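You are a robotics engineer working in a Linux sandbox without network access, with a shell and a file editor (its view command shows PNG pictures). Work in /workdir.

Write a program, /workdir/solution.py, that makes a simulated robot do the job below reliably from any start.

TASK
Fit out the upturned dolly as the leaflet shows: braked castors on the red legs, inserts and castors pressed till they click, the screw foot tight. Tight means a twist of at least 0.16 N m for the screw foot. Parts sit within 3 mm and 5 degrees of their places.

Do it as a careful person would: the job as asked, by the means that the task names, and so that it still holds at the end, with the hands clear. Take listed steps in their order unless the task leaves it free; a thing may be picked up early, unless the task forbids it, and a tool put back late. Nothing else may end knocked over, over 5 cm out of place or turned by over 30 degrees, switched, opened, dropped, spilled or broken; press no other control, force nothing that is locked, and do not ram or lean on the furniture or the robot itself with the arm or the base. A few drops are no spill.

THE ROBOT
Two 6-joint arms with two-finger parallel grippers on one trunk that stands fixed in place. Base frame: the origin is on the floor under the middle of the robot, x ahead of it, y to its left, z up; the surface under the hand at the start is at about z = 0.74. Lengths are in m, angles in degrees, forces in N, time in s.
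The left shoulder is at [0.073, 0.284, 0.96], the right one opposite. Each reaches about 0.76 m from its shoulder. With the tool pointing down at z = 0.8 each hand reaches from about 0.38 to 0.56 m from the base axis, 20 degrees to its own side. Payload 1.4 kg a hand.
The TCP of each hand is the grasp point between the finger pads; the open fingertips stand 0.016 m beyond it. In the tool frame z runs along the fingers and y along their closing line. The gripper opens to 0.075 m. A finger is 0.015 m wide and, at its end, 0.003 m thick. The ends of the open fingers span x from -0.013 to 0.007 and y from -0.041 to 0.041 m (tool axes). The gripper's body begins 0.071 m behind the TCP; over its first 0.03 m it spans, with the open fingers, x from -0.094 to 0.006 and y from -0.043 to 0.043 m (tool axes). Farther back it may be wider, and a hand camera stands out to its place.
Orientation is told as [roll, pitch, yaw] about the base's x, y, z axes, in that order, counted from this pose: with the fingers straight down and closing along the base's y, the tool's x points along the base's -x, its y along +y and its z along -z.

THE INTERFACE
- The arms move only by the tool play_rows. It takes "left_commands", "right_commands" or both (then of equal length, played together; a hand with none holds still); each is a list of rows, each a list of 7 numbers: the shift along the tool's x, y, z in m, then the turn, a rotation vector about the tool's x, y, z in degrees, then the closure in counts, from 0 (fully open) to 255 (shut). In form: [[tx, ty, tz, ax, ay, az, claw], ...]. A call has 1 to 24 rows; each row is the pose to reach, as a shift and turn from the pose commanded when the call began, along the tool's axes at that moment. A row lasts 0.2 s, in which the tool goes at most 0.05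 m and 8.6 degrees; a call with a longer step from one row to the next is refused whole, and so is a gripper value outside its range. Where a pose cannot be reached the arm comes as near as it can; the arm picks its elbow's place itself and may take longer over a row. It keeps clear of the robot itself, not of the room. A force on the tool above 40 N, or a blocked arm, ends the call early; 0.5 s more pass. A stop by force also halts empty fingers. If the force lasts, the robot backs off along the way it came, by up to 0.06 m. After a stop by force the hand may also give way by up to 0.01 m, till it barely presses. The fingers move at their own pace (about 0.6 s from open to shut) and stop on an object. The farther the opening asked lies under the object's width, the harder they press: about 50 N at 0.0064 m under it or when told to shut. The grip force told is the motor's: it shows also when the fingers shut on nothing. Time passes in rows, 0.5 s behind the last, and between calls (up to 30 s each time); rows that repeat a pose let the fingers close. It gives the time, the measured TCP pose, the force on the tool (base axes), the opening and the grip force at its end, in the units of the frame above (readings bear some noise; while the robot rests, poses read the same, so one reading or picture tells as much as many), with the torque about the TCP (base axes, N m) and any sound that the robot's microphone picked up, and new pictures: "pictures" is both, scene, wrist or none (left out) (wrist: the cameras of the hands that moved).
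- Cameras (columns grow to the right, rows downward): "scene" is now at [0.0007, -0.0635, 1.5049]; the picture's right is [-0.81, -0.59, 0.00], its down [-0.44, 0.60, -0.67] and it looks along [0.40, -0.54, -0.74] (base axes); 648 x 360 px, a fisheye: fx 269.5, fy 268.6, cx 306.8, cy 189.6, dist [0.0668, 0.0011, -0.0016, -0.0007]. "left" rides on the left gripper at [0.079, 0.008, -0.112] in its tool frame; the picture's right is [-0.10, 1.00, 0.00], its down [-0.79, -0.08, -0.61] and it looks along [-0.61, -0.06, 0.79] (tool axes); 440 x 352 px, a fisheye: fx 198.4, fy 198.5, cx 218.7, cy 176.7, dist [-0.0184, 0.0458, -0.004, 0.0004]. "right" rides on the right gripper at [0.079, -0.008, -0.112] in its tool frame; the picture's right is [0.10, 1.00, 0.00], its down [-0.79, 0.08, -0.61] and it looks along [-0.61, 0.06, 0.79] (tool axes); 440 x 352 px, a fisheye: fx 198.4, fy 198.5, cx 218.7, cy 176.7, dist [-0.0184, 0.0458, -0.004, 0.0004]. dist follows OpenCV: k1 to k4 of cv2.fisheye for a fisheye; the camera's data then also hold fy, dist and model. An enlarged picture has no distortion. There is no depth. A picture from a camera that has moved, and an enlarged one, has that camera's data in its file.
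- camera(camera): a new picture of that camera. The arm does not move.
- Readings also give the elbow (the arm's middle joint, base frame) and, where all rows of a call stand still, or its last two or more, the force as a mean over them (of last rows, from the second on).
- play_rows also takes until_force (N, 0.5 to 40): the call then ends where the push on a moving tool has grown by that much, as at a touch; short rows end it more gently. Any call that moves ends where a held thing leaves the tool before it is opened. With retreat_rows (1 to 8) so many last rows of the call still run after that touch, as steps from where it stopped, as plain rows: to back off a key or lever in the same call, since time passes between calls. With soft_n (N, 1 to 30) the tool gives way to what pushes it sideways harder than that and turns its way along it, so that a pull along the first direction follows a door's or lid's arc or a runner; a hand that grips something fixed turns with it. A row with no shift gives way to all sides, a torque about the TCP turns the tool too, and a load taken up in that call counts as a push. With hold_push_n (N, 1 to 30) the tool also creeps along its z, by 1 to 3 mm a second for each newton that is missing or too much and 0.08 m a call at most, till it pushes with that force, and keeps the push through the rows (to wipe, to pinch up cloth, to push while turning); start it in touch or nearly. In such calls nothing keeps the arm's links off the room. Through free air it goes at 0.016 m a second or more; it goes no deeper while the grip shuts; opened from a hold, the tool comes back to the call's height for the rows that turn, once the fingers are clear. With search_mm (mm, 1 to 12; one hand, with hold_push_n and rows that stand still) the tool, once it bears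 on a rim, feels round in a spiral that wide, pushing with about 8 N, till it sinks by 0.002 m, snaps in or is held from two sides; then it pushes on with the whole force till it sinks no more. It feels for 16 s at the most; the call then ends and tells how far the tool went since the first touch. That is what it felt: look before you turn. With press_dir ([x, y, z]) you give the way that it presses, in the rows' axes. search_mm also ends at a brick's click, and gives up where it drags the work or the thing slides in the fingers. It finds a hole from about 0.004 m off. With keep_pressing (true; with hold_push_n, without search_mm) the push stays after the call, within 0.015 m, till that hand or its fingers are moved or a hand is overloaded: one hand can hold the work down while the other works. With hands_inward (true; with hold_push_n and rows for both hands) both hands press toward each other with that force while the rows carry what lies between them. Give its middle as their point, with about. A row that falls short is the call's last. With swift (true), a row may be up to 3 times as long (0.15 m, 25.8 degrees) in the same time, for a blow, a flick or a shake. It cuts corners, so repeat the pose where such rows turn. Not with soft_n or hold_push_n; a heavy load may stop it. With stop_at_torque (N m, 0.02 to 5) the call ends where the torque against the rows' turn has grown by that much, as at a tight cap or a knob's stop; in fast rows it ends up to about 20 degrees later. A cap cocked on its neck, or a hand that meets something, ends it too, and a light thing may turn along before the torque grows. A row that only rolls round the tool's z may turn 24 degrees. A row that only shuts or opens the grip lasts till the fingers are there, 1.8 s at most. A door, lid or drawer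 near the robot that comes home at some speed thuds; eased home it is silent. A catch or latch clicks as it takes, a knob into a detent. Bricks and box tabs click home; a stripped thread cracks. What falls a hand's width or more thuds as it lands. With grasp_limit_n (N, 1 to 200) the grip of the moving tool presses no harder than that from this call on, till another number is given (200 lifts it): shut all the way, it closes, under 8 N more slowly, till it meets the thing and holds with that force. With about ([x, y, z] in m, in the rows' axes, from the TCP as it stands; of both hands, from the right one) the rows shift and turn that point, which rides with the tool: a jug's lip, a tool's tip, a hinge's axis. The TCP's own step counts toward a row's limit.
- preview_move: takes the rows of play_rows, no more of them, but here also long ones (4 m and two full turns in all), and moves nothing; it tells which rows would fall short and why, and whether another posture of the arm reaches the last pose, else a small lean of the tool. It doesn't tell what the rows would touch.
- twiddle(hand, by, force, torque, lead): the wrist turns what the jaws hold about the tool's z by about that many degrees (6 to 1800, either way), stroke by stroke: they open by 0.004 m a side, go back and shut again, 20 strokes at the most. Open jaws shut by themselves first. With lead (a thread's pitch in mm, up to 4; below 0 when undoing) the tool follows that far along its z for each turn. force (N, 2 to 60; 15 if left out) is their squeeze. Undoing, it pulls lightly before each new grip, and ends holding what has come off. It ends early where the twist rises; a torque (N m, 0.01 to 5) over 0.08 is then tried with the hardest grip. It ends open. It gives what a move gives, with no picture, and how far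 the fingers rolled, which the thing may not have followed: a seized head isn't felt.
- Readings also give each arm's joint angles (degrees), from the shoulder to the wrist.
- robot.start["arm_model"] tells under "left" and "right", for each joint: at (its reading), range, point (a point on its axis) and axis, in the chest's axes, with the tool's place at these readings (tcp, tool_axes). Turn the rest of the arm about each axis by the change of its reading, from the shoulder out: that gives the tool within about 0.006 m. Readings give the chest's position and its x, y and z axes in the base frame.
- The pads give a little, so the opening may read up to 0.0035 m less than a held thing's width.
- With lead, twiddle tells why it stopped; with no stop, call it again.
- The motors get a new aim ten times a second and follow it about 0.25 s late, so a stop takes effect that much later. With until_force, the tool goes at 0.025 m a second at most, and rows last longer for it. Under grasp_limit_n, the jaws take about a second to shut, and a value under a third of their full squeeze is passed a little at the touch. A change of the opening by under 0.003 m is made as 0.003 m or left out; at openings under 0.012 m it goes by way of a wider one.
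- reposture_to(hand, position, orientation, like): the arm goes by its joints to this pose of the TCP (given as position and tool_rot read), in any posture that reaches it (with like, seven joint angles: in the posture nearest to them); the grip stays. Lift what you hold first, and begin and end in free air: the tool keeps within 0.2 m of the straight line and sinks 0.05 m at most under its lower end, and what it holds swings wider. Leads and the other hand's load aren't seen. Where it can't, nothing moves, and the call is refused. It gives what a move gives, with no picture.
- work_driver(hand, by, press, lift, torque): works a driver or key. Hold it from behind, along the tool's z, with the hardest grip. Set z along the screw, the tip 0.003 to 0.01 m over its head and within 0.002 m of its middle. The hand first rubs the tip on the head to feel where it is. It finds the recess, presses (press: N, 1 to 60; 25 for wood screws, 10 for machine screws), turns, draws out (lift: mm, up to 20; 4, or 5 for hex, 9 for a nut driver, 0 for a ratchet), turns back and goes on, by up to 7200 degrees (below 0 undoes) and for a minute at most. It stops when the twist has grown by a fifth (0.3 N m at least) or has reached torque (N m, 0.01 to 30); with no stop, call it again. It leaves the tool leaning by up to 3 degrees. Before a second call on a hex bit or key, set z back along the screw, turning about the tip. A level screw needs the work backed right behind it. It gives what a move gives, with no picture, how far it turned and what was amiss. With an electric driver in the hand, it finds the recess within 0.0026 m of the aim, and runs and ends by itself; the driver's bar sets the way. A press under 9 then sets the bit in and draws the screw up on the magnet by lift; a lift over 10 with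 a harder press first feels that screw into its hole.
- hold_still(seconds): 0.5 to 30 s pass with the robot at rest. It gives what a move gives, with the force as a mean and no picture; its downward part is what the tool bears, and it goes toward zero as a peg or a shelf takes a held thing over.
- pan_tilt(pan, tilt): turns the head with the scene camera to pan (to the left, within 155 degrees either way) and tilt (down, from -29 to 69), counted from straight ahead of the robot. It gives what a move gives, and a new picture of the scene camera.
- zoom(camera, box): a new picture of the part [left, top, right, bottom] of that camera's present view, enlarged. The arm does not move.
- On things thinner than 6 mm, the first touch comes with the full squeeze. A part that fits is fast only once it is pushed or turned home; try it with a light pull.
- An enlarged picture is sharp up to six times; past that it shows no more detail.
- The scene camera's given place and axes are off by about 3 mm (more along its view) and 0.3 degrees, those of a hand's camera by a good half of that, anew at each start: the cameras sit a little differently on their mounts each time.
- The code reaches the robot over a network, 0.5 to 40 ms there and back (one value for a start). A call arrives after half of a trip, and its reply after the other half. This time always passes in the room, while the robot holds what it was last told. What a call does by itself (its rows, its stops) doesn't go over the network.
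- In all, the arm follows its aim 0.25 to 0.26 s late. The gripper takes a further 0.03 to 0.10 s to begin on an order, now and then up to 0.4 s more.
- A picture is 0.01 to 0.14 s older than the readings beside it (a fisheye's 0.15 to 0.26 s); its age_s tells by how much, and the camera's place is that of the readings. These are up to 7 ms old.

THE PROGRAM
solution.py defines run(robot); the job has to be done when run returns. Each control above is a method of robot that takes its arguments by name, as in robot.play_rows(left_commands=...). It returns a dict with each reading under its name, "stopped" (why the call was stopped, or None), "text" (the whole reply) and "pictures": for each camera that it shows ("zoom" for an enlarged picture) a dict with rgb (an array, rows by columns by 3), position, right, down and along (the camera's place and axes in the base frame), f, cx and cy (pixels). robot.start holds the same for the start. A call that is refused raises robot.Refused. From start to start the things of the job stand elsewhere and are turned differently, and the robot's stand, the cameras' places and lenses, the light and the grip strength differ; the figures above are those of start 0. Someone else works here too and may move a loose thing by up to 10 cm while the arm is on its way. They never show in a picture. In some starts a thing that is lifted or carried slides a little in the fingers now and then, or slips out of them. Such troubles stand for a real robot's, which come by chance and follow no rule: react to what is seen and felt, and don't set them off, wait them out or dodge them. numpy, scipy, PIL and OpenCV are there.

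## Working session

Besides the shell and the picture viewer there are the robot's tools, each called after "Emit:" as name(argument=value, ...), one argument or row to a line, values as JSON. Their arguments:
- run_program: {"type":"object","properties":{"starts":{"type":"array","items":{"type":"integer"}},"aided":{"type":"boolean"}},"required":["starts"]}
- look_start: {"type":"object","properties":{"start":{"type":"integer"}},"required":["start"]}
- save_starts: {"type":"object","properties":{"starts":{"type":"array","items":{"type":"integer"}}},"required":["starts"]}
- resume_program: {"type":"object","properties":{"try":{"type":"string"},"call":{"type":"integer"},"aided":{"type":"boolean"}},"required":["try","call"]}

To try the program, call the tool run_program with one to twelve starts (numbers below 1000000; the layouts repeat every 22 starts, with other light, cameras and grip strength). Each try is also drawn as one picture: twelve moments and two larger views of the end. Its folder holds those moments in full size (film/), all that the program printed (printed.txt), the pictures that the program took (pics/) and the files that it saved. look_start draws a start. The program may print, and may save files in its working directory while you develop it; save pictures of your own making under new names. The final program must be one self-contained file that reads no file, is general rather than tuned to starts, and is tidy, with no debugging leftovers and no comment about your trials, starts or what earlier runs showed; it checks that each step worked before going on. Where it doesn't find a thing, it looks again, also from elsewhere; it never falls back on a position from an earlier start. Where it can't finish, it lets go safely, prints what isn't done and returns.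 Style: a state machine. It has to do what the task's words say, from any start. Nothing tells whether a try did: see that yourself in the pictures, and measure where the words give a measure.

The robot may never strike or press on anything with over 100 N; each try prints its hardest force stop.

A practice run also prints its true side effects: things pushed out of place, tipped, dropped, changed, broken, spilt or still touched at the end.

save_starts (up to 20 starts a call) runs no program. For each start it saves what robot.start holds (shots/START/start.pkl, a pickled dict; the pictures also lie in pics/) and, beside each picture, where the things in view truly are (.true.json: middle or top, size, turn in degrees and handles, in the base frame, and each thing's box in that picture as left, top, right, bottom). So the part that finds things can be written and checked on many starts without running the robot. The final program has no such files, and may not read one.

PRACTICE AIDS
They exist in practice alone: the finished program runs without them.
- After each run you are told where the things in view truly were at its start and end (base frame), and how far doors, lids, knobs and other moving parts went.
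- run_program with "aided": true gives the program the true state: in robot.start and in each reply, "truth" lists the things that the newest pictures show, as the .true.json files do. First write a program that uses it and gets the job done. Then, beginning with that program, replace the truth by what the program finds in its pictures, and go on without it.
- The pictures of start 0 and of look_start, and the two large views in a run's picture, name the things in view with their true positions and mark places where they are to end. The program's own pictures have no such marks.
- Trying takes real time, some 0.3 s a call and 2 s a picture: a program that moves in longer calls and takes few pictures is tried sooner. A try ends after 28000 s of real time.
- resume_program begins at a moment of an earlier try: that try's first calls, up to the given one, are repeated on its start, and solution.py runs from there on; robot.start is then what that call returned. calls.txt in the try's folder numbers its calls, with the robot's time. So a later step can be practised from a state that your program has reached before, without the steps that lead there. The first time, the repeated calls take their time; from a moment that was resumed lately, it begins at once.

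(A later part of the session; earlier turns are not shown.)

```bash
cd /workdir; ls; ls dev; wc -l solution.py; cat src/j_job.py
```

```text
__pycache__
dev
pics
runs
shots
solution.py
src
start0
build.sh
chk.py
d2.py
dl.py
dv.py
e1.py
e2.py
e3.py
e4.py
e5.py
e6.py
ed.py
f1.py
f2.py
f3.py
f4.py
f5.py
f6.py
f7.py
g1.py
h1.py
h2.py
k1.py
k2.py
k3.py
lay.py
lib0.py
lib1.py
lint.py
log.py
m1.py
m10.py
m11.py
m2.py
m3.py
m4.py
m5.py
m6.py
m7.py
m8.py
m9.py
n1.py
n10.py
n11.py
n2.py
n3.py
n4.py
n5.py
n6.py
n7.py
n8.py
n9.py
old
p1.py
p2.py
q1.py
q2.py
q3.py
q4.py
q5.py
q6.py
r1.py
r2.py
r3.py
r4.py
r5.py
r6.py
r7.py
r8.py
r9.py
rp.py
s1.py
s2.py
s3.py
s4.py
sh2.py
show.py
t1.py
t10.py
t11.py
t12.py
t13.py
t14.py
t15.py
t16.py
t17.py
t18.py
t2.py
t20.py
t21.py
t3.py
t4.py
t5.py
t6.py
t7.py
t8.py
t9.py
tab.py
u1.py
u2.py
u3.py
u4.py
u5.py
u6.py
util.py
v1.py
v10.py
v2.py
v3.py
v4.py
v5.py
v6.py
v7.py
v8.py
v9.py
w1.py
w2.py
w3.py
w4.py
w5.py
w6.py
w7.py
w8.py
x_drop.py
x_fall.py
x_k.py
x_probe.py
x_res.py
x_ring.py
x_slip.py
x_wedge.py
z1.py
2481 solution.py


# ---------------------------------------------------------------- the job

State = enum.Enum("State", "SURVEY CALIBRATE SEARCH CHOOSE LOOK GRASP SLIDE DRAG CARRY LAY LEAVE INSERT PLUG PRESS "
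                           "SCREW TIGHTEN RELEASE CHECK POKE RECOVER FINISH END")

HEAD_TURNS = ((-42, 58), (-25, 62), (-58, 55))
PARKING = ((200, -640, 1000, -65, 20), (200, 30, 1000, 65, 20))    # x, y, z in mm, yaw and tilt
# Where the hand looks at the dolly from to calibrate itself: x, y, z in mm, yaw, tilt and roll in the dolly's frame.
CALIBRATION_POSES = ((0, -30, 190, 90, 0, 0), (-30, 0, 170, 10, 5, 0), (70, 30, 160, 100, 20, 0),
                     (40, 0, 170, 170, 0, 8), (-20, 30, 150, 60, 10, -10))
# Spots on the table, in mm in the dolly's frame, that the hand's camera searches.
SEARCH_SPOTS = ((280, 0), (-300, 0), (-400, 90), (-400, -90), (320, 130), (320, -110), (0, -150), (0, 0), (0, 150))
PRESS_FORCES = (17, 22, 27, 31)    # N, tried in turn till the part clicks
RING_FITTING_GRIP = 7              # N, light enough to leave the ring's hole in shape
WAGGLE = np.array([(0.2 * np.cos(k * np.pi / 2), 0.2 * np.sin(k * np.pi / 2), -1) for k in (0, 1, 2, 3)] + [-Z])
THREAD, PITCH = 0.009, 0.0015      # length and pitch of the foot's thread
TIGHT = 0.33                       # N m as the motors tell it, which is well over 0.16 N m at the foot
SURVEYS = 6                        # most looks with the head camera
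PATIENCE = 14                      # rounds without a newly filled seat before giving up


def along(T, distance):
    """A pose moved out along its own z, the axis of a seat."""
    return T @ shift(z=distance)


class Job:
    """The state machine: each state is a method of that name, which gives the next state."""

    def __init__(self, robot):
        self.robot, self.hand = robot, Hand(robot)
        self.arm, self.bench = self.hand.arm, Bench(self.hand.arm.chest)
        self.eyes = Eyes(self.hand, self.bench)
        self.home, self.move, self.spots, self.looks = None, None, [], []
        self.surveys = self.rounds = self.misses = self.strokes = self.pokes = 0
        self.astray = False

    def run(self):
        state = State.SURVEY
        while state is not State.END:
            state = self.step(state)

    def step(self, state):
        try:
            return getattr(self, state.name.lower())()
        except (Trouble, self.robot.Refused) as trouble:
            print(f"{state.name.lower()}: {trouble}")
            self.rounds += 1
            self.astray |= isinstance(trouble, Astray)
            return State.RECOVER if self.rounds <= PATIENCE else State.FINISH

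    # ------------------------------------------------------------ getting to know the table

    def survey(self):
        """Parks the left arm and finds the dolly, the leaflet, the rack and the parts with the head camera."""
        if self.surveys == 0:
            left = Arm(self.robot, "left")
            left.anchor()
            left.play(eased(left.aim, joint_angles(inverse(left.base) @ hand_pose(300, 380, 970))))
            self.arm.anchor()
        else:
            self.hand.travel(hand_pose(*PARKING[self.surveys % 2]), self.bench.space())
        views = self.eyes.scene_views(*HEAD_TURNS[self.surveys % len(HEAD_TURNS)])
        self.surveys, self.astray = self.surveys + 1, False
        self.eyes.find_fixtures(views)
        self.eyes.find_rack(views[0], views[2])
        if not all(self.bench.of(kind) for kind in (DOLLY, LEAFLET, RACK)) and self.surveys < len(HEAD_TURNS):
            return State.SURVEY
        if self.bench.dolly is None:
            return State.FINISH
        for view in views[2:]:
            self.eyes.find_parts(view, False)
        return State.CALIBRATE if self.home is None else State.SEARCH

    def calibrate(self):
        """Learns the errors of the arm and of its camera from views of the dolly and of the open fingers."""
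        views = []
        for numbers in CALIBRATION_POSES:
            T = self.bench.dolly.T @ hand_pose(*numbers)
            if self.hand.room(T) > 3 and self.bench.space().clearance(T[None], self.hand.balls())[0] > MARGIN:
                self.hand.travel(T, self.bench.space())
                views.append((self.arm.q, self.hand.zoom(carry(self.hand.tool(), (0.02, 0, 0.06)), 0.15)))
        if len(views) < 3:
            raise Trouble("too few places to see the dolly from")
        self.hand.find_fingers([view for _, view in views])
        for q, view in views:
            self.eyes.find_dolly(view, q)
        self.home = self.bench.dolly.T
        self.plan_search(carry(self.home, X))
        return State.SEARCH

    def search(self):
        """Looks with the hand's camera at every doubtful part, and over the table till none is missing."""
        doubtful = [part for part in self.bench.loose() if not part.sure]
        if not self.eyes.any_missing():
            return State.CHOOSE
        if doubtful:
            part = nearest_first(doubtful, self.hand.tool()[:3, 3])[0]
            self.look_over(part.middle(), 0.2)
            part.sure = True
        elif self.spots:
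            self.look_over(self.spots.pop(0), 0.17)
        elif self.surveys < SURVEYS:
            self.eyes.upset.update(kind for kind in PARTS if self.eyes.missing(kind))
            self.plan_search(self.hand.tool()[:3, 3])
            return State.SURVEY
        else:
            return State.CHOOSE
        return State.SEARCH

    def look_over(self, point, radius):
        """Looks at a place, from a side that it has not lately been seen from."""
        earlier = [T for place, T in self.looks if np.linalg.norm(place - point) < 0.02]
        poses = self.hand.viewpoints(point, 0.19, self.bench.space())
        for T in sorted(poses, key=lambda T: sum(apart(T, other)[1] < 50 for other in earlier))[:1]:
            self.looks.append((point, T))
            self.hand.travel(T, self.bench.space())
            self.eyes.refresh(self.hand.zoom(point, radius))

    def plan_search(self, near):
        spots = [carry(self.home, np.array([x, y, 10]) * MM) for x, y in SEARCH_SPOTS]
        self.spots = sorted(spots, key=lambda spot: np.linalg.norm(spot - near))

    def lose(self, *parts):
        """Forgets where some parts are, to search for them from there outward."""
        self.bench.forget(parts)
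        self.eyes.upset.add(parts[0].kind)
        self.plan_search(parts[0].middle())
        self.spots[:0] = [np.r_[parts[0].middle()[:2], TABLE + 0.01]] * (3 if parts[0].kind.head else 1)
        return State.SEARCH

    def choose(self):
        """Decides what to do next toward the first step of the leaflet that is not done."""
        seats = self.bench.open_seats()
        self.rounds += 1
        self.misses = 0
        if not seats or self.rounds > PATIENCE:
            return State.FINISH
        if self.astray:
            return State.SURVEY
        for seat in seats:
            if seat.part is not None:
                self.move = Move(0, seat.part, None, None, seat)
                return State.CHECK
        parts = self.bench.loose(seats[0].kind)
        if not parts:
            return State.FINISH
        self.move = next_move(self.hand, self.bench, seats, self.home)
        if self.move is None:
            self.rounds += 3
            return self.lose(*parts)
        return State.LOOK

    # ------------------------------------------------------------ taking and laying down

    def look(self):
        """Brings the open hand before the part and measures where it lies."""
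        hand, move, part = self.hand, self.move, self.move.part
        self.bench.failures.append(part.T @ move.grip)    # till the grip has worked
        hand.reach_for(part.T @ move.grip @ shift(z=-STAND_OFF), move.width + PLAY, self.bench.space())
        if part is self.bench.dolly:
            self.eyes.find_dolly(hand.zoom(carry(hand.tool(), (0, 0, STAND_OFF)), 0.12))
            return State.GRASP
        fit = self.eyes.relocate(part, hand.zoom(part.middle(), part.kind.radius + 0.035), 22)
        if fit is None or not fit.good(part.likeness() - 0.05):
            return self.lose(part)
        distance, angle = apart(part.T @ move.grip, fit.T @ move.grip)
        part.T = fit.T
        if distance < 0.008 and angle < 8:
            return State.GRASP if move.width else State.DRAG
        self.bench.failures.pop()
        return State.CHOOSE

    def grasp(self):
        """Closes the fingers on the part and lifts it."""
        hand, move, part = self.hand, self.move, self.move.part
        part.sure = False
        hand.glide(part.T @ move.grip @ shift(z=-0.014))
        if part is not self.bench.dolly:
            if not self.eyes.trim(part, hand.zoom(part.middle(), part.kind.radius + 0.015)):
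                raise Trouble(f"the {part.kind.name} is no longer before the fingers")
        T = part.T @ move.grip
        hand.settle(T, 0.8 * MM)
        off = (inverse(T) @ hand.tool())[:3, 3]
        if np.linalg.norm(off) > 3 * MM:
            raise Trouble(f"the fingers do not get round the {part.kind.name}")
        hand.fingers(0, part.kind.squeeze)
        if move.seat is None and move.place is None and self.arm.width > 0.005:
            move.width = self.arm.width + PAD_GIVE
        if not hand.has(move.width):
            raise Trouble(f"the fingers have missed the {part.kind.name}")
        part.sure = True
        self.bench.failures.pop()
        if part is self.bench.dolly:
            return State.SLIDE
        self.bench.forget([part])
        hand.part, hand.hold, hand.span = part, shift(-off[0], 0, -off[2]) @ inverse(move.grip), move.width
        way, part.way, part.propped = part.way, UPWARD, False
        for step in way[1:]:
            hand.glide(pose(step) @ T, 0.007)
        return State.CARRY

    def slide(self):
        """Draws the dolly along the table by its crossbar."""
        hand, dolly = self.hand, self.bench.dolly
        start = hand.tool()
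        goal, lead = self.move.place @ inverse(dolly.T) @ start, np.zeros(3)
        hand.creep(line_between(start, goal, 0.003))
        for _ in range(5):
            short = (goal[:3, 3] - hand.tool()[:3, 3]) * (1, 1, 0)
            if np.linalg.norm(short) < 2 * MM or np.linalg.norm(lead) > 0.03:
                break
            hand.creep(line_between(pose(lead) @ goal, pose(lead + 0.8 * short) @ goal, 0.003))
            lead = lead + 0.8 * short
        hand.model.put_dolly(pose(hand.tool()[:3, 3] - start[:3, 3]) @ dolly.T, 3, 1.5)
        self.bench.move_dolly(hand.model.dolly())
        hand.let_go(self.move.width + PLAY)
        self.eyes.find_dolly(hand.zoom(carry(hand.tool(), (0, 0, STAND_OFF)), 0.12))
        return State.CHOOSE

    def drag(self):
        """Presses the fingertips on a part that they cannot get round, and draws it out."""
        hand, part = self.hand, self.move.part
        T, goal = part.T @ self.move.grip, self.move.place @ self.move.grip
        hand.settle(shift(z=0.004) @ T, MM)
        poses = np.concatenate([[T] * 3, line_between(T, goal, 0.003), [goal] * 3])
        hand.creep(poses, poses[:, :3, 3], -5 * Z)
        hand.glide(shift(z=0.03) @ goal)
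        part.T = self.move.place
        return self.lose(part)

    def carry(self):
        """Takes the part to just before its goal, and measures it and the dolly in one picture."""
        hand, kind = self.hand, self.hand.part.kind
        if self.astray or self.misses > (8 if kind.head else 3):
            self.move.seat = self.move.place = None
        for _ in range(3):
            move = self.move = Planner(hand, self.bench).onward(self.move)
            if move is None:
                self.move = Move(0, hand.part, None, hand.span)
                raise Trouble(f"no way to put the {kind.name} anywhere")
            before = pose(way_out(kind, move.place)[-1] if move.seat else UPWARD[-1]) @ move.place
            hand.travel(before @ inverse(hand.hold), self.bench.space())
            if kind is RING and move.seat:
                hand.fingers(0, RING_FITTING_GRIP)
            if not hand.has(hand.span):
                raise Trouble(f"the {kind.name} has left the fingers")
            view, hold = hand.zoom(carry(before, kind.middle), 0.08 if move.seat else 0.04), hand.hold
            self.eyes.find_load(view)
            distance, angle = apart(hold, hand.hold)
            if distance < 2.5 * MM and angle < 4:
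                break
        if move.seat is None:
            return State.LAY
        move.place = self.seat_as_seen(view)
        return State.PLUG if kind is BUFFER else State.INSERT

    def seat_as_seen(self, view):
        on_dolly = inverse(self.bench.dolly.T) @ self.move.place
        return self.eyes.find_dolly(view) @ on_dolly

    def lay(self):
        """Sets the part down on the table."""
        hand = self.hand
        T = self.move.place @ inverse(hand.hold)
        hand.glide(shift(z=0.006) @ T)
        hand.creep(line_between(shift(z=0.006) @ T, shift(z=-0.002) @ T, 0.0015))
        return State.LEAVE

    def leave(self):
        """Lets go of a part on the table or in a stand; one that is bound to topple has to be found anew."""
        part, move = self.hand.load(), self.move
        part.T = pose((part.T[:3, 3] - move.place[:3, 3]) * (1, 1, 0)) @ move.place
        self.bench.things.append(part)
        self.hand.let_go(move.width + PLAY)
        return State.CHOOSE if move.seat or askew(part.kind, part.T) < 1 else self.lose(part)

    # ------------------------------------------------------------ fitting

    def gap(self):
        """How far the held part still is from home, along its seat's axis."""
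        return (inverse(self.move.place) @ self.hand.load().T)[2, 3]

    def ease_in(self, place, goal, stride):
        """Leads the held part along its seat's axis to a gap of goal, stride by stride; where it sticks, pushes harder
        and waggles the push. Tells whether it has gone well in."""
        hand, kind, force = self.hand, self.hand.part.kind, 0.0
        self.arm.clicked = False
        while self.gap() > goal + 0.003 and force <= kind.nudge:
            gap = self.gap()
            ahead = max(gap - stride, goal)
            poses = np.array([along(place, np.interp(k, (-1, 2), (gap, ahead))) for k in range(len(WAGGLE))])
            hand.creep(poses @ inverse(hand.hold), poses[:, :3, 3], force * WAGGLE @ place[:3, :3].T)
            gone = (gap - self.gap()) / (gap - ahead)
            force = force + kind.nudge / 4 if gone < 0.35 else force / 2 if gone > 1.2 else force
        return self.gap() < 0.6 * kind.depth

    def insert(self):
        """Leads a part down into its seat; after misses it is tried a little to one side."""
        hand, kind = self.hand, self.hand.part.kind
        aside = turn(Z, 135 * self.misses) @ shift(0.0015) @ turn(Z, -135 * self.misses) if self.misses > 1 else I
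        place = self.move.place @ aside
        hand.settle(along(place, kind.depth + 0.004) @ inverse(hand.hold), 0.6 * MM)
        if not self.ease_in(place, THREAD - 0.001 if kind is FOOT else 0, 0.007):
            return self.draw_back(place)
        if kind is FOOT:
            self.strokes = 0
            self.hand_over(self.gap())
            return State.RELEASE if lean(hand.tool()) > 8 else State.SCREW
        return State.PRESS if self.move.seat.where else State.LEAVE

    def plug(self):
        """Feels for the table with the buffer, which sets its height, and pushes it into the rail."""
        hand, move, tool = self.hand, self.move, inverse(self.hand.hold)
        hand.glide(shift(z=0.003) @ along(move.place, BUFFER.depth + 0.007) @ tool)
        move.place = self.seat_as_seen(hand.zoom(along(move.place, -0.02)[:3, 3], 0.08))
        before = along(move.place, BUFFER.depth + 0.006)
        hand.creep(np.array([before @ tool] * 4), before[:3, 3], -3.5 * Z)
        height = np.clip(hand.load().T[2, 3] - before[2, 3], -0.002, 0.002)
        aside = np.cross(Z, before[:3, 2]) * (0, 0, 1.3, -1.3)[self.misses % 4] * MM
        move.place = pose(aside + Z * height) @ move.place
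        hand.settle(shift(z=0.001) @ along(move.place, BUFFER.depth + 0.004) @ tool, 0.7 * MM)
        return State.PRESS if self.ease_in(move.place, 0, 0.0045) else self.draw_back(move.place)

    def draw_back(self, place):
        """Takes a part that has not gone in off its seat, for another try."""
        tool, clear = inverse(self.hand.hold), self.hand.part.kind.depth + 0.009
        self.hand.creep(line_between(along(place, self.gap()) @ tool, along(place, clear) @ tool, 0.003))
        self.misses += 1
        return State.CARRY

    def push_home(self, tool):
        """Pushes along the seat's axis with the tool at a pose: lightly, or harder and harder till it clicks."""
        seat, place = self.move.seat, self.move.place
        for force in PRESS_FORCES if seat.kind.clicks else (seat.kind.nudge,):
            if not self.arm.clicked:
                self.hand.creep(np.array([tool] * 4), place[:3, 3], -force * place[:3, 2])
        seat.fast |= self.arm.clicked

    def press(self):
        self.push_home(self.move.place @ inverse(self.hand.hold))
        self.hand_over(self.gap())
        return State.RELEASE

    def hand_over(self, gap):
        """Counts the held part as one on the dolly from now on."""
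        part, seat = self.hand.part, self.move.seat
        part.T = self.bench.dolly.T @ along(seat.T, gap if part.kind is FOOT or gap > 0.003 else 0)
        part.seat, seat.part, self.hand.part, self.pokes = seat, part, None, 0
        self.bench.things.append(part)

    def release(self):
        self.hand.let_go(self.move.width + PLAY)
        return State.CHECK

    def knob_grips(self, start, end, step):
        """Poses of the tool on the foot's knob as it is screwed in from one yaw of the hand to another."""
        place = self.move.part.T[:3, 3]
        return np.array([pose(place + Z * PITCH * min(yaw - start, 0) / 360) @ turn(Z, yaw) @ FOOT.grips[0]
                         for yaw in np.linspace(start, end, int(abs(end - start) / step) + 2)[1:]])

    def hand_yaw(self):
        bearing = np.arctan2(*(self.move.part.T[:3, 3] - self.arm.base[:3, 3])[1::-1]) / DEG
        return bearing + wrap(heading(self.hand.tool() @ pose(axes=FLIPPED)) - bearing), bearing

    def screw(self):
        """One stroke with a grip so light that the fingers slip once the foot bears; then a look at its height."""
        hand, seat, foot = self.hand, self.move.seat, self.move.part
        yaw, bearing = self.hand_yaw()
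        if not hand.has(FOOT.widths[0]):
            hand.play(hand.joints(self.knob_grips(yaw, bearing + 100, 7.8)) + hand.bias)
            hand.fingers(0, 12)
            yaw = bearing + 100
        hand.creep(self.knob_grips(yaw, bearing - 100, 7), foot.T[:3, 3], -2 * Z)
        twist, before = self.arm.twist, (inverse(self.bench.dolly.T @ seat.T) @ foot.T)[2, 3]
        hand.fingers(FOOT.widths[0] + PLAY)
        T = self.eyes.seated(seat, hand.zoom(carry(foot.T, Z * 0.02), 0.07))
        self.strokes += 1
        if T is None or self.strokes > 20:
            raise Trouble("the foot does not screw in")
        foot.T = self.bench.dolly.T @ along(seat.T, T[2, 3])
        bears = T[2, 3] < 0.9 * MM and (twist > 0.13 or before - T[2, 3] < 0.35 * MM)
        return State.TIGHTEN if bears else State.SCREW

    def tighten(self):
        """Turns on with a firm grip, a degree at a time, till the twist is high enough."""
        hand = self.hand
        yaw, bearing = self.hand_yaw()
        hand.play(hand.joints(self.knob_grips(yaw, bearing, 7.8)) + hand.bias)
        hand.settle(self.knob_grips(bearing, bearing, 1)[0], 0.8 * MM)
        hand.fingers(0, 32)
        for T in self.knob_grips(bearing, bearing - 16, 1):
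            hand.creep(np.array([T, T]))
            if self.arm.twist > TIGHT:
                self.move.seat.fast = True
                return State.RELEASE
        hand.fingers(FOOT.widths[0] + PLAY)
        return State.SCREW

    # ------------------------------------------------------------ checking and mending

    def check(self):
        """Looks whether the part sits where it should, and whether it has clicked or is tight."""
        hand, seat = self.hand, self.move.seat
        part, kind = seat.part, seat.kind
        for look in range(3):
            if look or kind is BUFFER or np.linalg.norm(hand.tool()[:3, 3] - part.middle()) > 0.12:
                hand.travel(self.eyes.viewpoint_for(part), self.bench.space())
            T = self.eyes.seated(seat, hand.zoom(part.middle(), 0.08))
            if T is not None and not (seat.fast and np.linalg.norm(T[:3, 3]) > 4 * MM):
                break
        if T is None:
            seat.fast = False
            seat.part, seat.done = None, False
            return self.lose(part)
        part.T = self.bench.dolly.T @ seat.T @ T
        gap, angle = max(T[2, 3], 0), apart(I, T @ turn(Z, -heading(T)))[1]
        distance = np.linalg.norm((*T[:2, 3], gap))
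        if kind.clicks or kind is FOOT:
            seat.done = seat.fast and distance < 4 * MM
        else:
            seat.done = distance < (2.2 + 0.3 * self.pokes) * MM and angle < 4.5
        if seat.done:
            self.rounds, self.looks, self.bench.failures, self.bench.crowded = 0, [], [], []
            return State.CHOOSE
        if kind is FOOT and angle < 8:
            hand.reach_for(along(self.knob_grips(0, 0, 1)[0], -STAND_OFF), FOOT.widths[0] + PLAY, self.bench.space())
            hand.glide(self.knob_grips(0, 0, 1)[0])
            self.move.width, self.strokes = FOOT.widths[0], 0
            return State.SCREW
        if self.pokes < 3 and angle < 10 and gap < kind.depth + (0.001 if kind is BUFFER else -0.002):
            return State.POKE
        seat.part = part.seat = None
        part.propped, part.way = True, way_out(kind, self.bench.dolly.T @ seat.T, gap)
        return State.CHOOSE

    def poke(self):
        """Pushes a part that is not quite home with the fingertips."""
        hand, self.pokes = self.hand, self.pokes + 1
        move = Planner(hand, self.bench).poking(self.move.seat)
        if move is None:
            raise Trouble(f"no room to push the {self.move.seat.kind.name} home")
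        self.move, self.arm.clicked = move, False
        gap, way = max((inverse(move.place) @ move.part.T)[2, 3], 0), way_out(move.part.kind, move.place)
        hand.reach_for(pose(way[2]) @ move.place @ move.grip, move.width, self.bench.space())
        hand.glide(pose(way[1]) @ move.place @ move.grip)
        hand.settle(along(move.place, gap + 0.004) @ move.grip, 0.8 * MM)
        hand.creep(line_between(along(move.place, gap + 0.004) @ move.grip, move.place @ move.grip, 0.0015))
        self.push_home(move.place @ move.grip)
        move.part.T = move.place
        hand.creep(np.array([move.place @ move.grip] * 2))
        for step in way[1:]:
            hand.glide(pose(step) @ move.place @ move.grip)
        return State.CHECK

    def recover(self):
        """After a mishap: goes on with a part that is still held, or else frees the hand and looks anew."""
        hand = self.hand
        self.arm.note(self.robot.hold_still(seconds=1.0))
        hand.relax()
        move = self.move
        if hand.part is not None and hand.has(hand.span):
            depth = hand.part.kind.depth
            if move.seat and move.place is not None and apart(move.place, hand.load().T)[0] < depth + 0.003:
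                hand.glide(along(move.place, depth + 0.007) @ inverse(hand.hold), 0.004)
            hand.rise(self.bench.space())
            return State.CARRY
        if hand.part is not None and self.misses and move.seat in self.bench.seats():
            self.hand_over(move.seat.kind.depth / 2)
        dropped, hand.part = hand.part and hand.load(), None
        hand.fingers(self.arm.width + PLAY)
        hand.rise(self.bench.space())
        if dropped:
            return self.lose(dropped)
        return State.SURVEY if self.home is None or self.astray else State.SEARCH

    def finish(self):
        """Lets go of whatever is still held, takes the hand clear and tells what is not done."""
        hand = self.hand
        try:
            if hand.part is not None:
                move = Planner(hand, self.bench).onward(Move(0, hand.part, None, hand.span))
                if move is not None:
                    self.move = move
                    hand.travel(pose(UPWARD[-1]) @ move.place @ inverse(hand.hold), self.bench.space())
                    self.lay()
                    self.leave()
            else:
                hand.fingers(self.arm.width + PLAY)
            hand.rise(self.bench.space())
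            hand.travel(hand_pose(*PARKING[0]), self.bench.space())
        except (Trouble, self.robot.Refused) as trouble:
            print(f"finish: {trouble}")
        undone = [f"{seat.kind.name} at the {seat.where}" for seat in self.bench.seats() if not seat.done]
        print("Not done: " + ", ".join(undone) if undone else "The dolly is fitted out.")
        return State.END


def run(robot):
    Job(robot).run()
```

```bash
cd /workdir; cat src/d_things.py; cat dev/w1.py; cat dev/rp.py
```

```text
# ---------------------------------------------------------------- the things of the job (sizes in mm)
# A part's origin is where it bears on its seat, and it goes in along its -z.

I = np.eye(4)
RAIL_END, RAIL_Y, LEG_X, LEG_TOP, BOSS_TOP, TUBE = 160, 90, 122, 65, 55, 12.5
RACK_TOP, RACK_SLOTS = 30, (-124, -62, 0, 62, 124)
UPWARD = np.array([0.02 * Z, 0.04 * Z])
AXLE = shift(0.0143, 0, 0.042) @ turn(X, 90)    # a castor's wheel


def at(x=0.0, y=0.0, z=0.0):
    return shift(x * MM, y * MM, z * MM)


def sections(*rows):
    """Sections of a body from rows of (z, half width, corner radius), or of (z, radius) where it is round."""
    return [tuple(np.array(v) * MM for v in (row[0], row[1], row[-1])) for row in rows]


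def box(x, y, z, T=I):
    """A box for the collision checks, from its extents: its pose and half sizes."""
    low, high = np.array([x, y, z], float).T
    return T @ at(*(low + high) / 2), (high - low) / 2 * MM


def dolly_shape():
    shape, tube = Shape(3 * MM, gloss=0.55), (TUBE, 3.6)
    for sy in (-1, 1):
        shape.body(at(0, sy * RAIL_Y, TUBE) @ turn(Y, 90), sections((-RAIL_END, *tube), (RAIL_END, *tube)), "blue",
                   ends=(False, False))
        for sx in (-1, 1):
            end = at(sx * RAIL_END, sy * RAIL_Y, TUBE) @ turn(Y, 90 * sx)
            shape.mouth(end, 10.5 * MM, 0.8 * MM, "light", "light")
            points, normals, tangents = section(TUBE * MM, 3.5 * MM, shape.spacing)
            shape.edge(end, points, tangents, normals, Z, 0, None, "blue")
            top = normals @ end[2, :3] > 0.9
            shape.edge(end, points[top], tangents[top], normals[top], Z, 0, "blue")
            leg = at(sx * LEG_X, sy * RAIL_Y)
            shape.body(leg, sections((2 * TUBE, TUBE, 2.3), (LEG_TOP, TUBE, 2.3)), "red" if sx > 0 else "blue",
                       ends=(False, True))
            shape.mouth(leg @ at(z=LEG_TOP), 10.5 * MM, 0.8 * MM, "light", "light")
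    for x in (-75, 0, 75):
        shape.body(at(x, 0, TUBE) @ turn(X, 90), sections((-74.5, *tube), (74.5, *tube)), "blue", ends=(False, False))
    shape.body(I, sections((2 * TUBE, 10.5), (BOSS_TOP, 10.5)), "light", ends=(False, True))
    return shape.mouth(at(z=BOSS_TOP), 5 * MM, 5 * MM, "light", "light")


def buffer_shape():
    shape = Shape(1 * MM)
    shape.body(I, sections((-14, 8.6, 2), (-10, 10.4, 2), (0, 10.4, 2)), "black", ends=(True, False))
    return shape.body(I, sections((0, 12.45, 1.5), (13.5, 12.45, 1.5), (16, 9.85, 1.5)), "black")


def foot_shape():
    shape = Shape(1.5 * MM)
    shape.body(I, sections((-20, 4), (-18, 5), (0, 5)), "steel", ends=(True, False))
    shape.body(I, sections((0, 8.2), (6, 8.2)), "steel")
    shape.body(I, sections((6, 5), (54, 5)), "steel", ends=(False, False))
    shape.solids.append(Solid(prism(sections((54.3, 19.2), (65.7, 19.2)))))
    angle = np.arange(96)[:, None] * np.pi / 48
    lobes = (20 + 0.75 * np.cos(8 * angle)) * (X * np.cos(angle) + Y * np.sin(angle)) * MM
    tangents = unit(np.roll(lobes, -1, 0) - np.roll(lobes, 1, 0))
    shape.edge(at(z=66), lobes, tangents, Z, np.cross(tangents, Z), 0, "black", "light")
    shape.edge(at(z=54), lobes, tangents, np.cross(tangents, Z), -Z, 0, "black")
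    return shape


def ring_shape():
    shape = Shape(1.5 * MM)
    shape.body(I, sections((0, 25), (3, 28), (13, 28), (16, 25)), "yellow", creases={2: "light"},
               hole=sections((-1, 13.85, 1), (17, 13.85, 1)))
    for face in (at(z=14.4), at(z=1.6) @ turn(X, 180)):
        shape.mouth(face, 13.15 * MM, 2.2 * MM, "yellow", "light", flare=1)
    return shape


def insert_shape():
    shape = Shape(1 * MM)
    shape.body(I, sections((-21, 9.1, 1), (-19, 10.3, 1), (0, 10.3, 1)), "white", ends=(True, False))
    shape.body(I, sections((0, 12.5, 1.9), (10, 12.5, 1.9), (11, 11.5, 1.9)), "white",
               hole=sections((-1, 6.5), (13, 6.5)))
    return shape.mouth(at(z=9.3), 5.7 * MM, 5.7 * MM, "light", "light", flare=1)


def wheel_shape(T):
    shape = Shape(1.5 * MM).body(T, sections((-9, 22), (-6, 25), (6, 25), (9, 22)), "grey")
    for side in (0, 180):
        shape.body(T @ turn(X, side), sections((8, 15.2), (9.3, 15.2)), "light", ends=(False, True),
                   creases={1: "light"})
    return shape


def castor_shape(braked):
    shape = wheel_shape(AXLE)
    shape.body(I, sections((-22, 4), (-20, 5), (0, 5)), "steel", ends=(True, False))
    shape.body(I, sections((0, 18), (10, 18), (12, 16)), "steel", creases={1: "steel", 2: "steel"})
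    fork = np.array([(-16, 11), (17, 11), (23.8, 42), (19.3, 49.2), (9.3, 49.2), (4.8, 42)]) * MM
    for y in (13, -11.3):
        shape.plate(at(y=y) @ turn(X, 90), fork, 1.7 * MM, "steel")
    if braked:
        shape.body(at(45.5, 0, 17) @ turn(Y, 77), sections((-28, (2, 10.5), 1), (0, (2, 10.5), 1)), "red",
                   ends=(False, True))
    return shape


def finger_shape():
    """The outlines of the wide open fingers, in the tool's frame."""
    shape = Shape(1.5 * MM)
    outer = np.array([(7, 41.05, 14), (7, 43.15, 2), (7, 45.25, -10), (7, 53.55, -30)])
    inner = np.array([(6, 36.95, 15), (-8, 38.15, 15), (-20, 38.45, 2), (-34, 39.65, -12), (-50, 40.95, -28)])
    tip = np.array([(7, 38, 16.6), (7, 40.5, 16.6)])
    for side in (-1, 1):
        for line, faces in ((outer, (X, side * Y)), (inner, (-side * Y, unit(Z - X / 2))), (tip, (X, Z))):
            points = line * (1, side, 1) * MM
                shape.line(I, a, b, *faces, 0, "black")
    return shape


def pinch(T, tilt):
    """The tool's pose with its pads on T's z axis, leaning by tilt, and its lowest corner at T's level."""
    leaning = turn(Y, -tilt) @ pose(axes=FLIPPED) @ at(z=-12)
    corners = carry(leaning, np.array([(7, 0, 16), (-8, 0, 16)]) * MM)
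    return T @ shift(z=-corners[:, 2].min()) @ leaning


def upright_grips(level, yaws, tilts, width, T=I):
    """Grips as (pose of the tool in the part's frame, width between the pads)."""
    return [(T @ pinch(at(z=level) @ turn(Z, yaw), tilt), width) for yaw in yaws for tilt in tilts]


def edge_grips(behind, width):
    """Grips on a lying buffer with the fingers' straight edge so far behind its shoulder."""
    grips = []
    for side, tilt in itertools.product(SQUARE, (-20, -10, 0, 10, 20, 30, 40)):
        grip = pinch(at(z=-9 + max(tilt, 0) / 4), tilt)
        (x0, _, z0), (x1, _, z1) = carry(grip, np.array([(7, 0, 16), (7, 0, -20)]) * MM)
        edge = min(x0, np.interp(TUBE * MM, (z0, z1), (x0, x1)))
        grips.append((turn(Z, side) @ turn(Y, -90) @ shift(behind * MM - edge) @ grip, width))
    return grips


def turning_grips():
    """Grips on a lying buffer from every side, by which it can be laid down anew."""
    return [grip for side in SQUARE for x, yaws, width in ((6, (0,), 25), (8, (180,), 25), (1, (90, 270), 30))
            for grip in upright_grips(-8, yaws, (0, 15, 30, 40, 47), width, turn(Z, side) @ turn(Y, -90) @ at(x))]


def castor_grips():
    """Across the tread of a standing castor; across it or end to end if it lies flat; by the hub if it is on edge."""
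    grips = upright_grips(31, (90, 270), (-15, 0, 15, 30, 45), 50, at(14.3))
    for roll in (90, -90):
        flat = turn(X, roll)
        for yaws, tilts in (((roll,), range(-30, 46, 15)), ((-roll,), (0, 15, 30, 36, 42)), (SKEW, (0, 30))):
            grips += upright_grips(-7, yaws, tilts, 50, at(14.3, 0, 42) @ flat)
        grips += upright_grips(-7, (0,), (0, 15, 30, 45), 67, at(15, 0, 33.5) @ flat)
        grips += upright_grips(-7, (180,), (30, 40), 67, at(17, 0, 33.5) @ flat)
    for angle in (-135, -90, -60, -45, 45, 60, 90):
        grips += upright_grips(-6, (0, 180), (0,), 28, at(14.3, 0, 42) @ turn(Y, angle))
    return grips


class Kind:
    """A sort of thing: its looks, its bulk, and for a part how it lies, is held and goes in.

    Pokes are like grips, with the fingertips behind the part to push it home. A part that stands in the rack has a
    head: the kind and pose of its wheel or knob, by which it is found if it has fallen."""

    def __init__(self, name, shape, colour, boxes, rests=(I,), turns=(0,), grips=(), pokes=(), depth=0, squeeze=200,
                 nudge=10, soft=False, clicks=False, likeness=0.7, solidity=0.0, head=None):
        self.name, self.shape, self.colour, self.boxes, self.rests = name, shape, colour, boxes, rests
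        self.turns = np.array([turn(Z, angle) for angle in turns])
        self.grips, self.widths = np.array([g[0] for g in grips]), np.array([g[1] for g in grips]) * MM
        self.pokes, self.poke_widths = np.array([g[0] for g in pokes]), np.array([g[1] for g in pokes]) * MM
        self.depth, self.squeeze, self.soft, self.clicks, self.likeness = depth * MM, squeeze, soft, clicks, likeness
        self.nudge, self.solidity, self.head = nudge, solidity, head
        grid = np.array(list(itertools.product((-1, 0, 1), repeat=3)))
        self.points = np.vstack([carry(T, half * grid) for T, half in boxes])
        self.middle = (self.points.min(0) + self.points.max(0)) / 2
        self.radius = np.linalg.norm(self.points - self.middle, axis=1).max()

    def balls(self, T=I):
        return np.pad(carry(T, self.points), ((0, 0), (0, 1)))


def castor_kind(name, braked):
    boxes = [box((-5, 5), (-5, 5), (-22, 0)), box((-18, 18), (-18, 18), (0, 12)), box((-13, 24), (-15, 15), (12, 49)),
             box((-10, 39), (-9, 9), (32, 52)), box((-3, 31), (-9, 9), (20, 66))]
    return Kind(name, castor_shape(braked), "grey", boxes + [box((18, 46), (-11, 11), (9, 19))] * braked,
                rests=[at(z=18.9) @ turn(X, roll) for roll in (95.8, -95.8)], grips=castor_grips(),
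                pokes=upright_grips(66.5, (0, 180), (0,), 4, at(14.3)), depth=22, clicks=True, likeness=0.58,
                head=(WHEEL, AXLE))


SQUARE, SKEW = (0, 90, 180, 270), (65, 115, 245, 295)
WIDE = (-TUBE, TUBE)
DOLLY = Kind("dolly", dolly_shape(), "blue",
             [box((-RAIL_END, RAIL_END), WIDE, (0, 25), at(y=y)) for y in (-RAIL_Y, RAIL_Y)]
             + [box(WIDE, (-RAIL_Y, RAIL_Y), (0, 25), at(x)) for x in (-75, 0, 75)]
             + [box(WIDE, WIDE, (0, LEG_TOP), at(x, y)) for x in (-LEG_X, LEG_X) for y in (-RAIL_Y, RAIL_Y)]
             + [box((-11, 11), (-11, 11), (0, BOSS_TOP))],
             grips=[g for x in (-75, 75) for g in upright_grips(7, (90, 270), (0,), 25, at(x))], likeness=0.55)
RACK = Kind("rack", Shape(4 * MM).body(I, sections((0, (33, 153), 0.5), (RACK_TOP, (33, 153), 0.5)), "wood"), "wood",
            [box((-33, 33), (-153, 153), (0, RACK_TOP))], turns=(0, 180), likeness=0.33)
SHEET = np.array([(0, -210), (297, -210), (297, 210), (0, 210)]) * MM
LEAFLET = Kind("leaflet", Shape(8 * MM).plate(turn(Y, -60), SHEET, 0.5 * MM, "paper"), "white",
               [box((0, 297), (-210, 210), (-30, 2), turn(Y, -60))], likeness=0.55)
BUFFER = Kind("end buffer", buffer_shape(), "black", [box(WIDE, WIDE, (0, 16)), box((-10, 10), (-10, 10), (-14, 0))],
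              rests=[at(z=TUBE) @ turn(Y, 90), at(z=16) @ turn(Y, 180), at(z=14)], turns=SQUARE,
              grips=edge_grips(2.5, 25) + turning_grips(), pokes=edge_grips(16, 13), depth=14, squeeze=20, nudge=4.5,
              soft=True, solidity=0.75)
KNOB = Kind("knob", Shape(1.5 * MM).body(I, sections((-6, 20), (6, 20)), "black"), "black",
            [box((-19, 19), (-19, 19), (-6, 6))])
WHEEL = Kind("wheel", wheel_shape(I), "grey", [box((-22, 22), (-22, 22), (-9, 9))])
FOOT = Kind("screw foot", foot_shape(), "black",
            [box((-5, 5), (-5, 5), (-20, 0)), box((-8, 8), (-8, 8), (0, 54)), box((-19, 19), (-19, 19), (54, 66))],
            rests=[at(z=8.6) @ turn(Y, 78.2)], turns=range(0, 360, 45),
            grips=upright_grips(50, range(0, 360, 45), (0,), 42)
            + [grip for side in range(0, 360, 45) for grip in
               upright_grips(-8, (0, 180), range(-30, 46, 15), 42, at(z=60) @ turn(Z, side) @ turn(Y, -78.2))],
            depth=20, squeeze=20, likeness=0.5, solidity=0.4, head=(KNOB, at(z=60)))
RING = Kind("bumper ring", ring_shape(), "yellow",
            [box((-26, 26), (-11, 11), (0, 16), turn(Z, angle)) for angle in (0, 45, 90, 135)], turns=SQUARE,
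            grips=upright_grips(3, range(0, 360, 15), (0, 15, 30, 40), 56),
            pokes=upright_grips(16, SQUARE, (0,), 36), depth=40, squeeze=16, nudge=7, soft=True, solidity=0.6)
INSERT = Kind("leg insert", insert_shape(), "white", [box(WIDE, WIDE, (0, 11)), box((-10, 10), (-10, 10), (-21, 0))],
              rests=[at(z=21), at(z=12.4) @ turn(Y, 83.5), at(z=11) @ turn(Y, 180)], turns=SQUARE,
              grips=upright_grips(4.5, SQUARE, (-15, 0, 15, 30, 45), 25)
              + upright_grips(-9, SQUARE, (45,), 25, turn(X, 180)),
              pokes=upright_grips(11, SQUARE, (0,), 15), depth=21, clicks=True, solidity=0.25)
PLAIN, BRAKED = castor_kind("plain castor", False), castor_kind("braked castor", True)
PARTS = (FOOT, PLAIN, BRAKED, RING, INSERT, BUFFER)
FINGERS = finger_shape()


class Thing:
    """A thing on the table; a part that has been fitted has a seat. It is sure once the hand's camera has seen it."""

    def __init__(self, kind, T):
        self.kind, self.T, self.seat, self.sure = kind, T, None, False
        self.propped, self.way = False, UPWARD    # whether it lies otherwise than on the table, and how it comes free

    def middle(self):
        return carry(self.T, self.kind.middle)

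    def fallen(self):
        return self.kind.head is not None and self.T[2, 2] < 0.9

    def likeness(self):
        """The share of its outline that has to be found; less of a fallen part's, which shows more bare steel."""
        return 0.48 if self.fallen() else self.kind.likeness

    def solids(self):
        return [solid.moved(self.T, 1.5 * MM) for solid in self.kind.shape.solids]


class Seat:
    """A place on the dolly that takes a part; one that has no name is only a stand for it."""

    def __init__(self, kind, T, where=None):
        self.kind, self.T, self.where = kind, T, where
        self.part, self.fast, self.done = None, False, False    # fast: the part has clicked or is tight


def leaflet_steps():
    """The seats in the dolly's frame (red legs toward +x), step by step as the leaflet shows them."""
    corners = [(sx, sy, f"{'red' if sx > 0 else 'blue'} corner {k + 1}") for sx in (-1, 1)
               for k, sy in enumerate((-1, 1))]

    def on_legs(kind, z, ends=(-1, 1)):
        return [Seat(kind, at(sx * LEG_X, sy * RAIL_Y, z), where) for sx, sy, where in corners if sx in ends]

    def in_rails(end):
        return [Seat(BUFFER, at(sx * RAIL_END, sy * RAIL_Y, TUBE) @ turn(Y, 90 * sx), where)
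                for sx, sy, where in corners if sx == end]

    return [in_rails(1), in_rails(-1), [Seat(FOOT, at(z=BOSS_TOP), "middle boss")], on_legs(RING, 2 * TUBE),
            on_legs(INSERT, LEG_TOP), on_legs(PLAIN, LEG_TOP + 11, (-1,)), on_legs(BRAKED, LEG_TOP + 11, (1,))]
from rp import *
run,n=sys.argv[1],int(sys.argv[2])
J=job(run,n); B=J.bench
for t in B.loose(BUFFER,INSERT): print(t.kind.name,t.middle().round(3),'z axis',t.T[:3,2].round(2),'x',t.T[:3,0].round(2))
seats=B.open_seats(); print([s.where for s in seats], len(B.failures))
P=Planner(J.hand,B)
for p in B.loose(seats[0].kind):
    tk=P.taking(p); print('taking',np.sort(tk)[:6].round(), 'direct',getattr(P.direct(p,seats),'cost',None),'table',getattr(P.by_the_table(p,seats),'cost',None))
t0=time.time(); m=next_move(J.hand,B,seats,J.home); print(m.part.kind.name,m.part.middle().round(3),m.cost,m.seat and m.seat.where,None if m.place is None else m.place[:3,3].round(3),'%.1fs'%(time.time()-t0))
from dv import *
import io,os
_KINDS={k.name:k for k in PARTS+(DOLLY,RACK,LEAFLET,TRUNK)}
class Stub:
    Refused=Exception
class _U(pickle.Unpickler):
    def persistent_load(s,k): return s.robot if k=='robot' else _KINDS[k] if isinstance(k,str) else State[k[1]] if k[0]=='S' else View(load(zooms(s.run)[k[1]]),np.array(k[2]))
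    def find_class(s,m,n): return globals()[n] if n in globals() and isinstance(globals()[n],type) and not m.startswith('numpy') else super().find_class(m,n)
def unp(path):
    with open(path,'rb') as f:
        u=_U(f); u.run=path.split('/runs/')[1].split('/')[0]; u.robot=Stub(); u.robot.start={'pictures':{'right':load('/workdir/start0/pics/000_right')}}; return u.load()
def job(run,n):
    J=unp(f'/workdir/runs/{run}/job_{n}.pkl')[0]; J.bench.__dict__.setdefault("failures",[]); J.bench.__dict__.setdefault("crowded",[]); return J
def jobs(run): return sorted(int(f.split('_')[-1][:-4]) for f in glob.glob(f'/workdir/runs/{run}/job_*.pkl'))
def clear(J,T,width,part=None):
    for t in J.bench.things+[J.bench.trunk]:
        if t is part: continue
        c=Space([t],table=False).clearance(T[None],hand_balls(width))[0]
        if c<.02: print('   ',t.kind.name,t.middle().round(3),'%.1f'%(c*1e3))
def view_of(run,n,J):
    p=load(zooms(run)[n]); v=View(p)
    if v.camera[2,3]>1.35: return v,[]
    st=load(f'/workdir/runs/{run}/pics/000_right') if glob.glob(f'/workdir/runs/{run}/pics/000_right*') else None
    mount=shift(.079,-.008,-.112)@pose(axes=J.arm.mount[:3,:3])
    q=joint_angles(inverse(J.arm.base)@v.camera@inverse(mount))
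    return v.taken_from(J.hand.model.camera(q)),hand_solids(J.hand.model.tool(q),OPENING)
def snap(run,n,name): return unp(f'/workdir/runs/{run}/snap/{n}_{name}.pkl')
```

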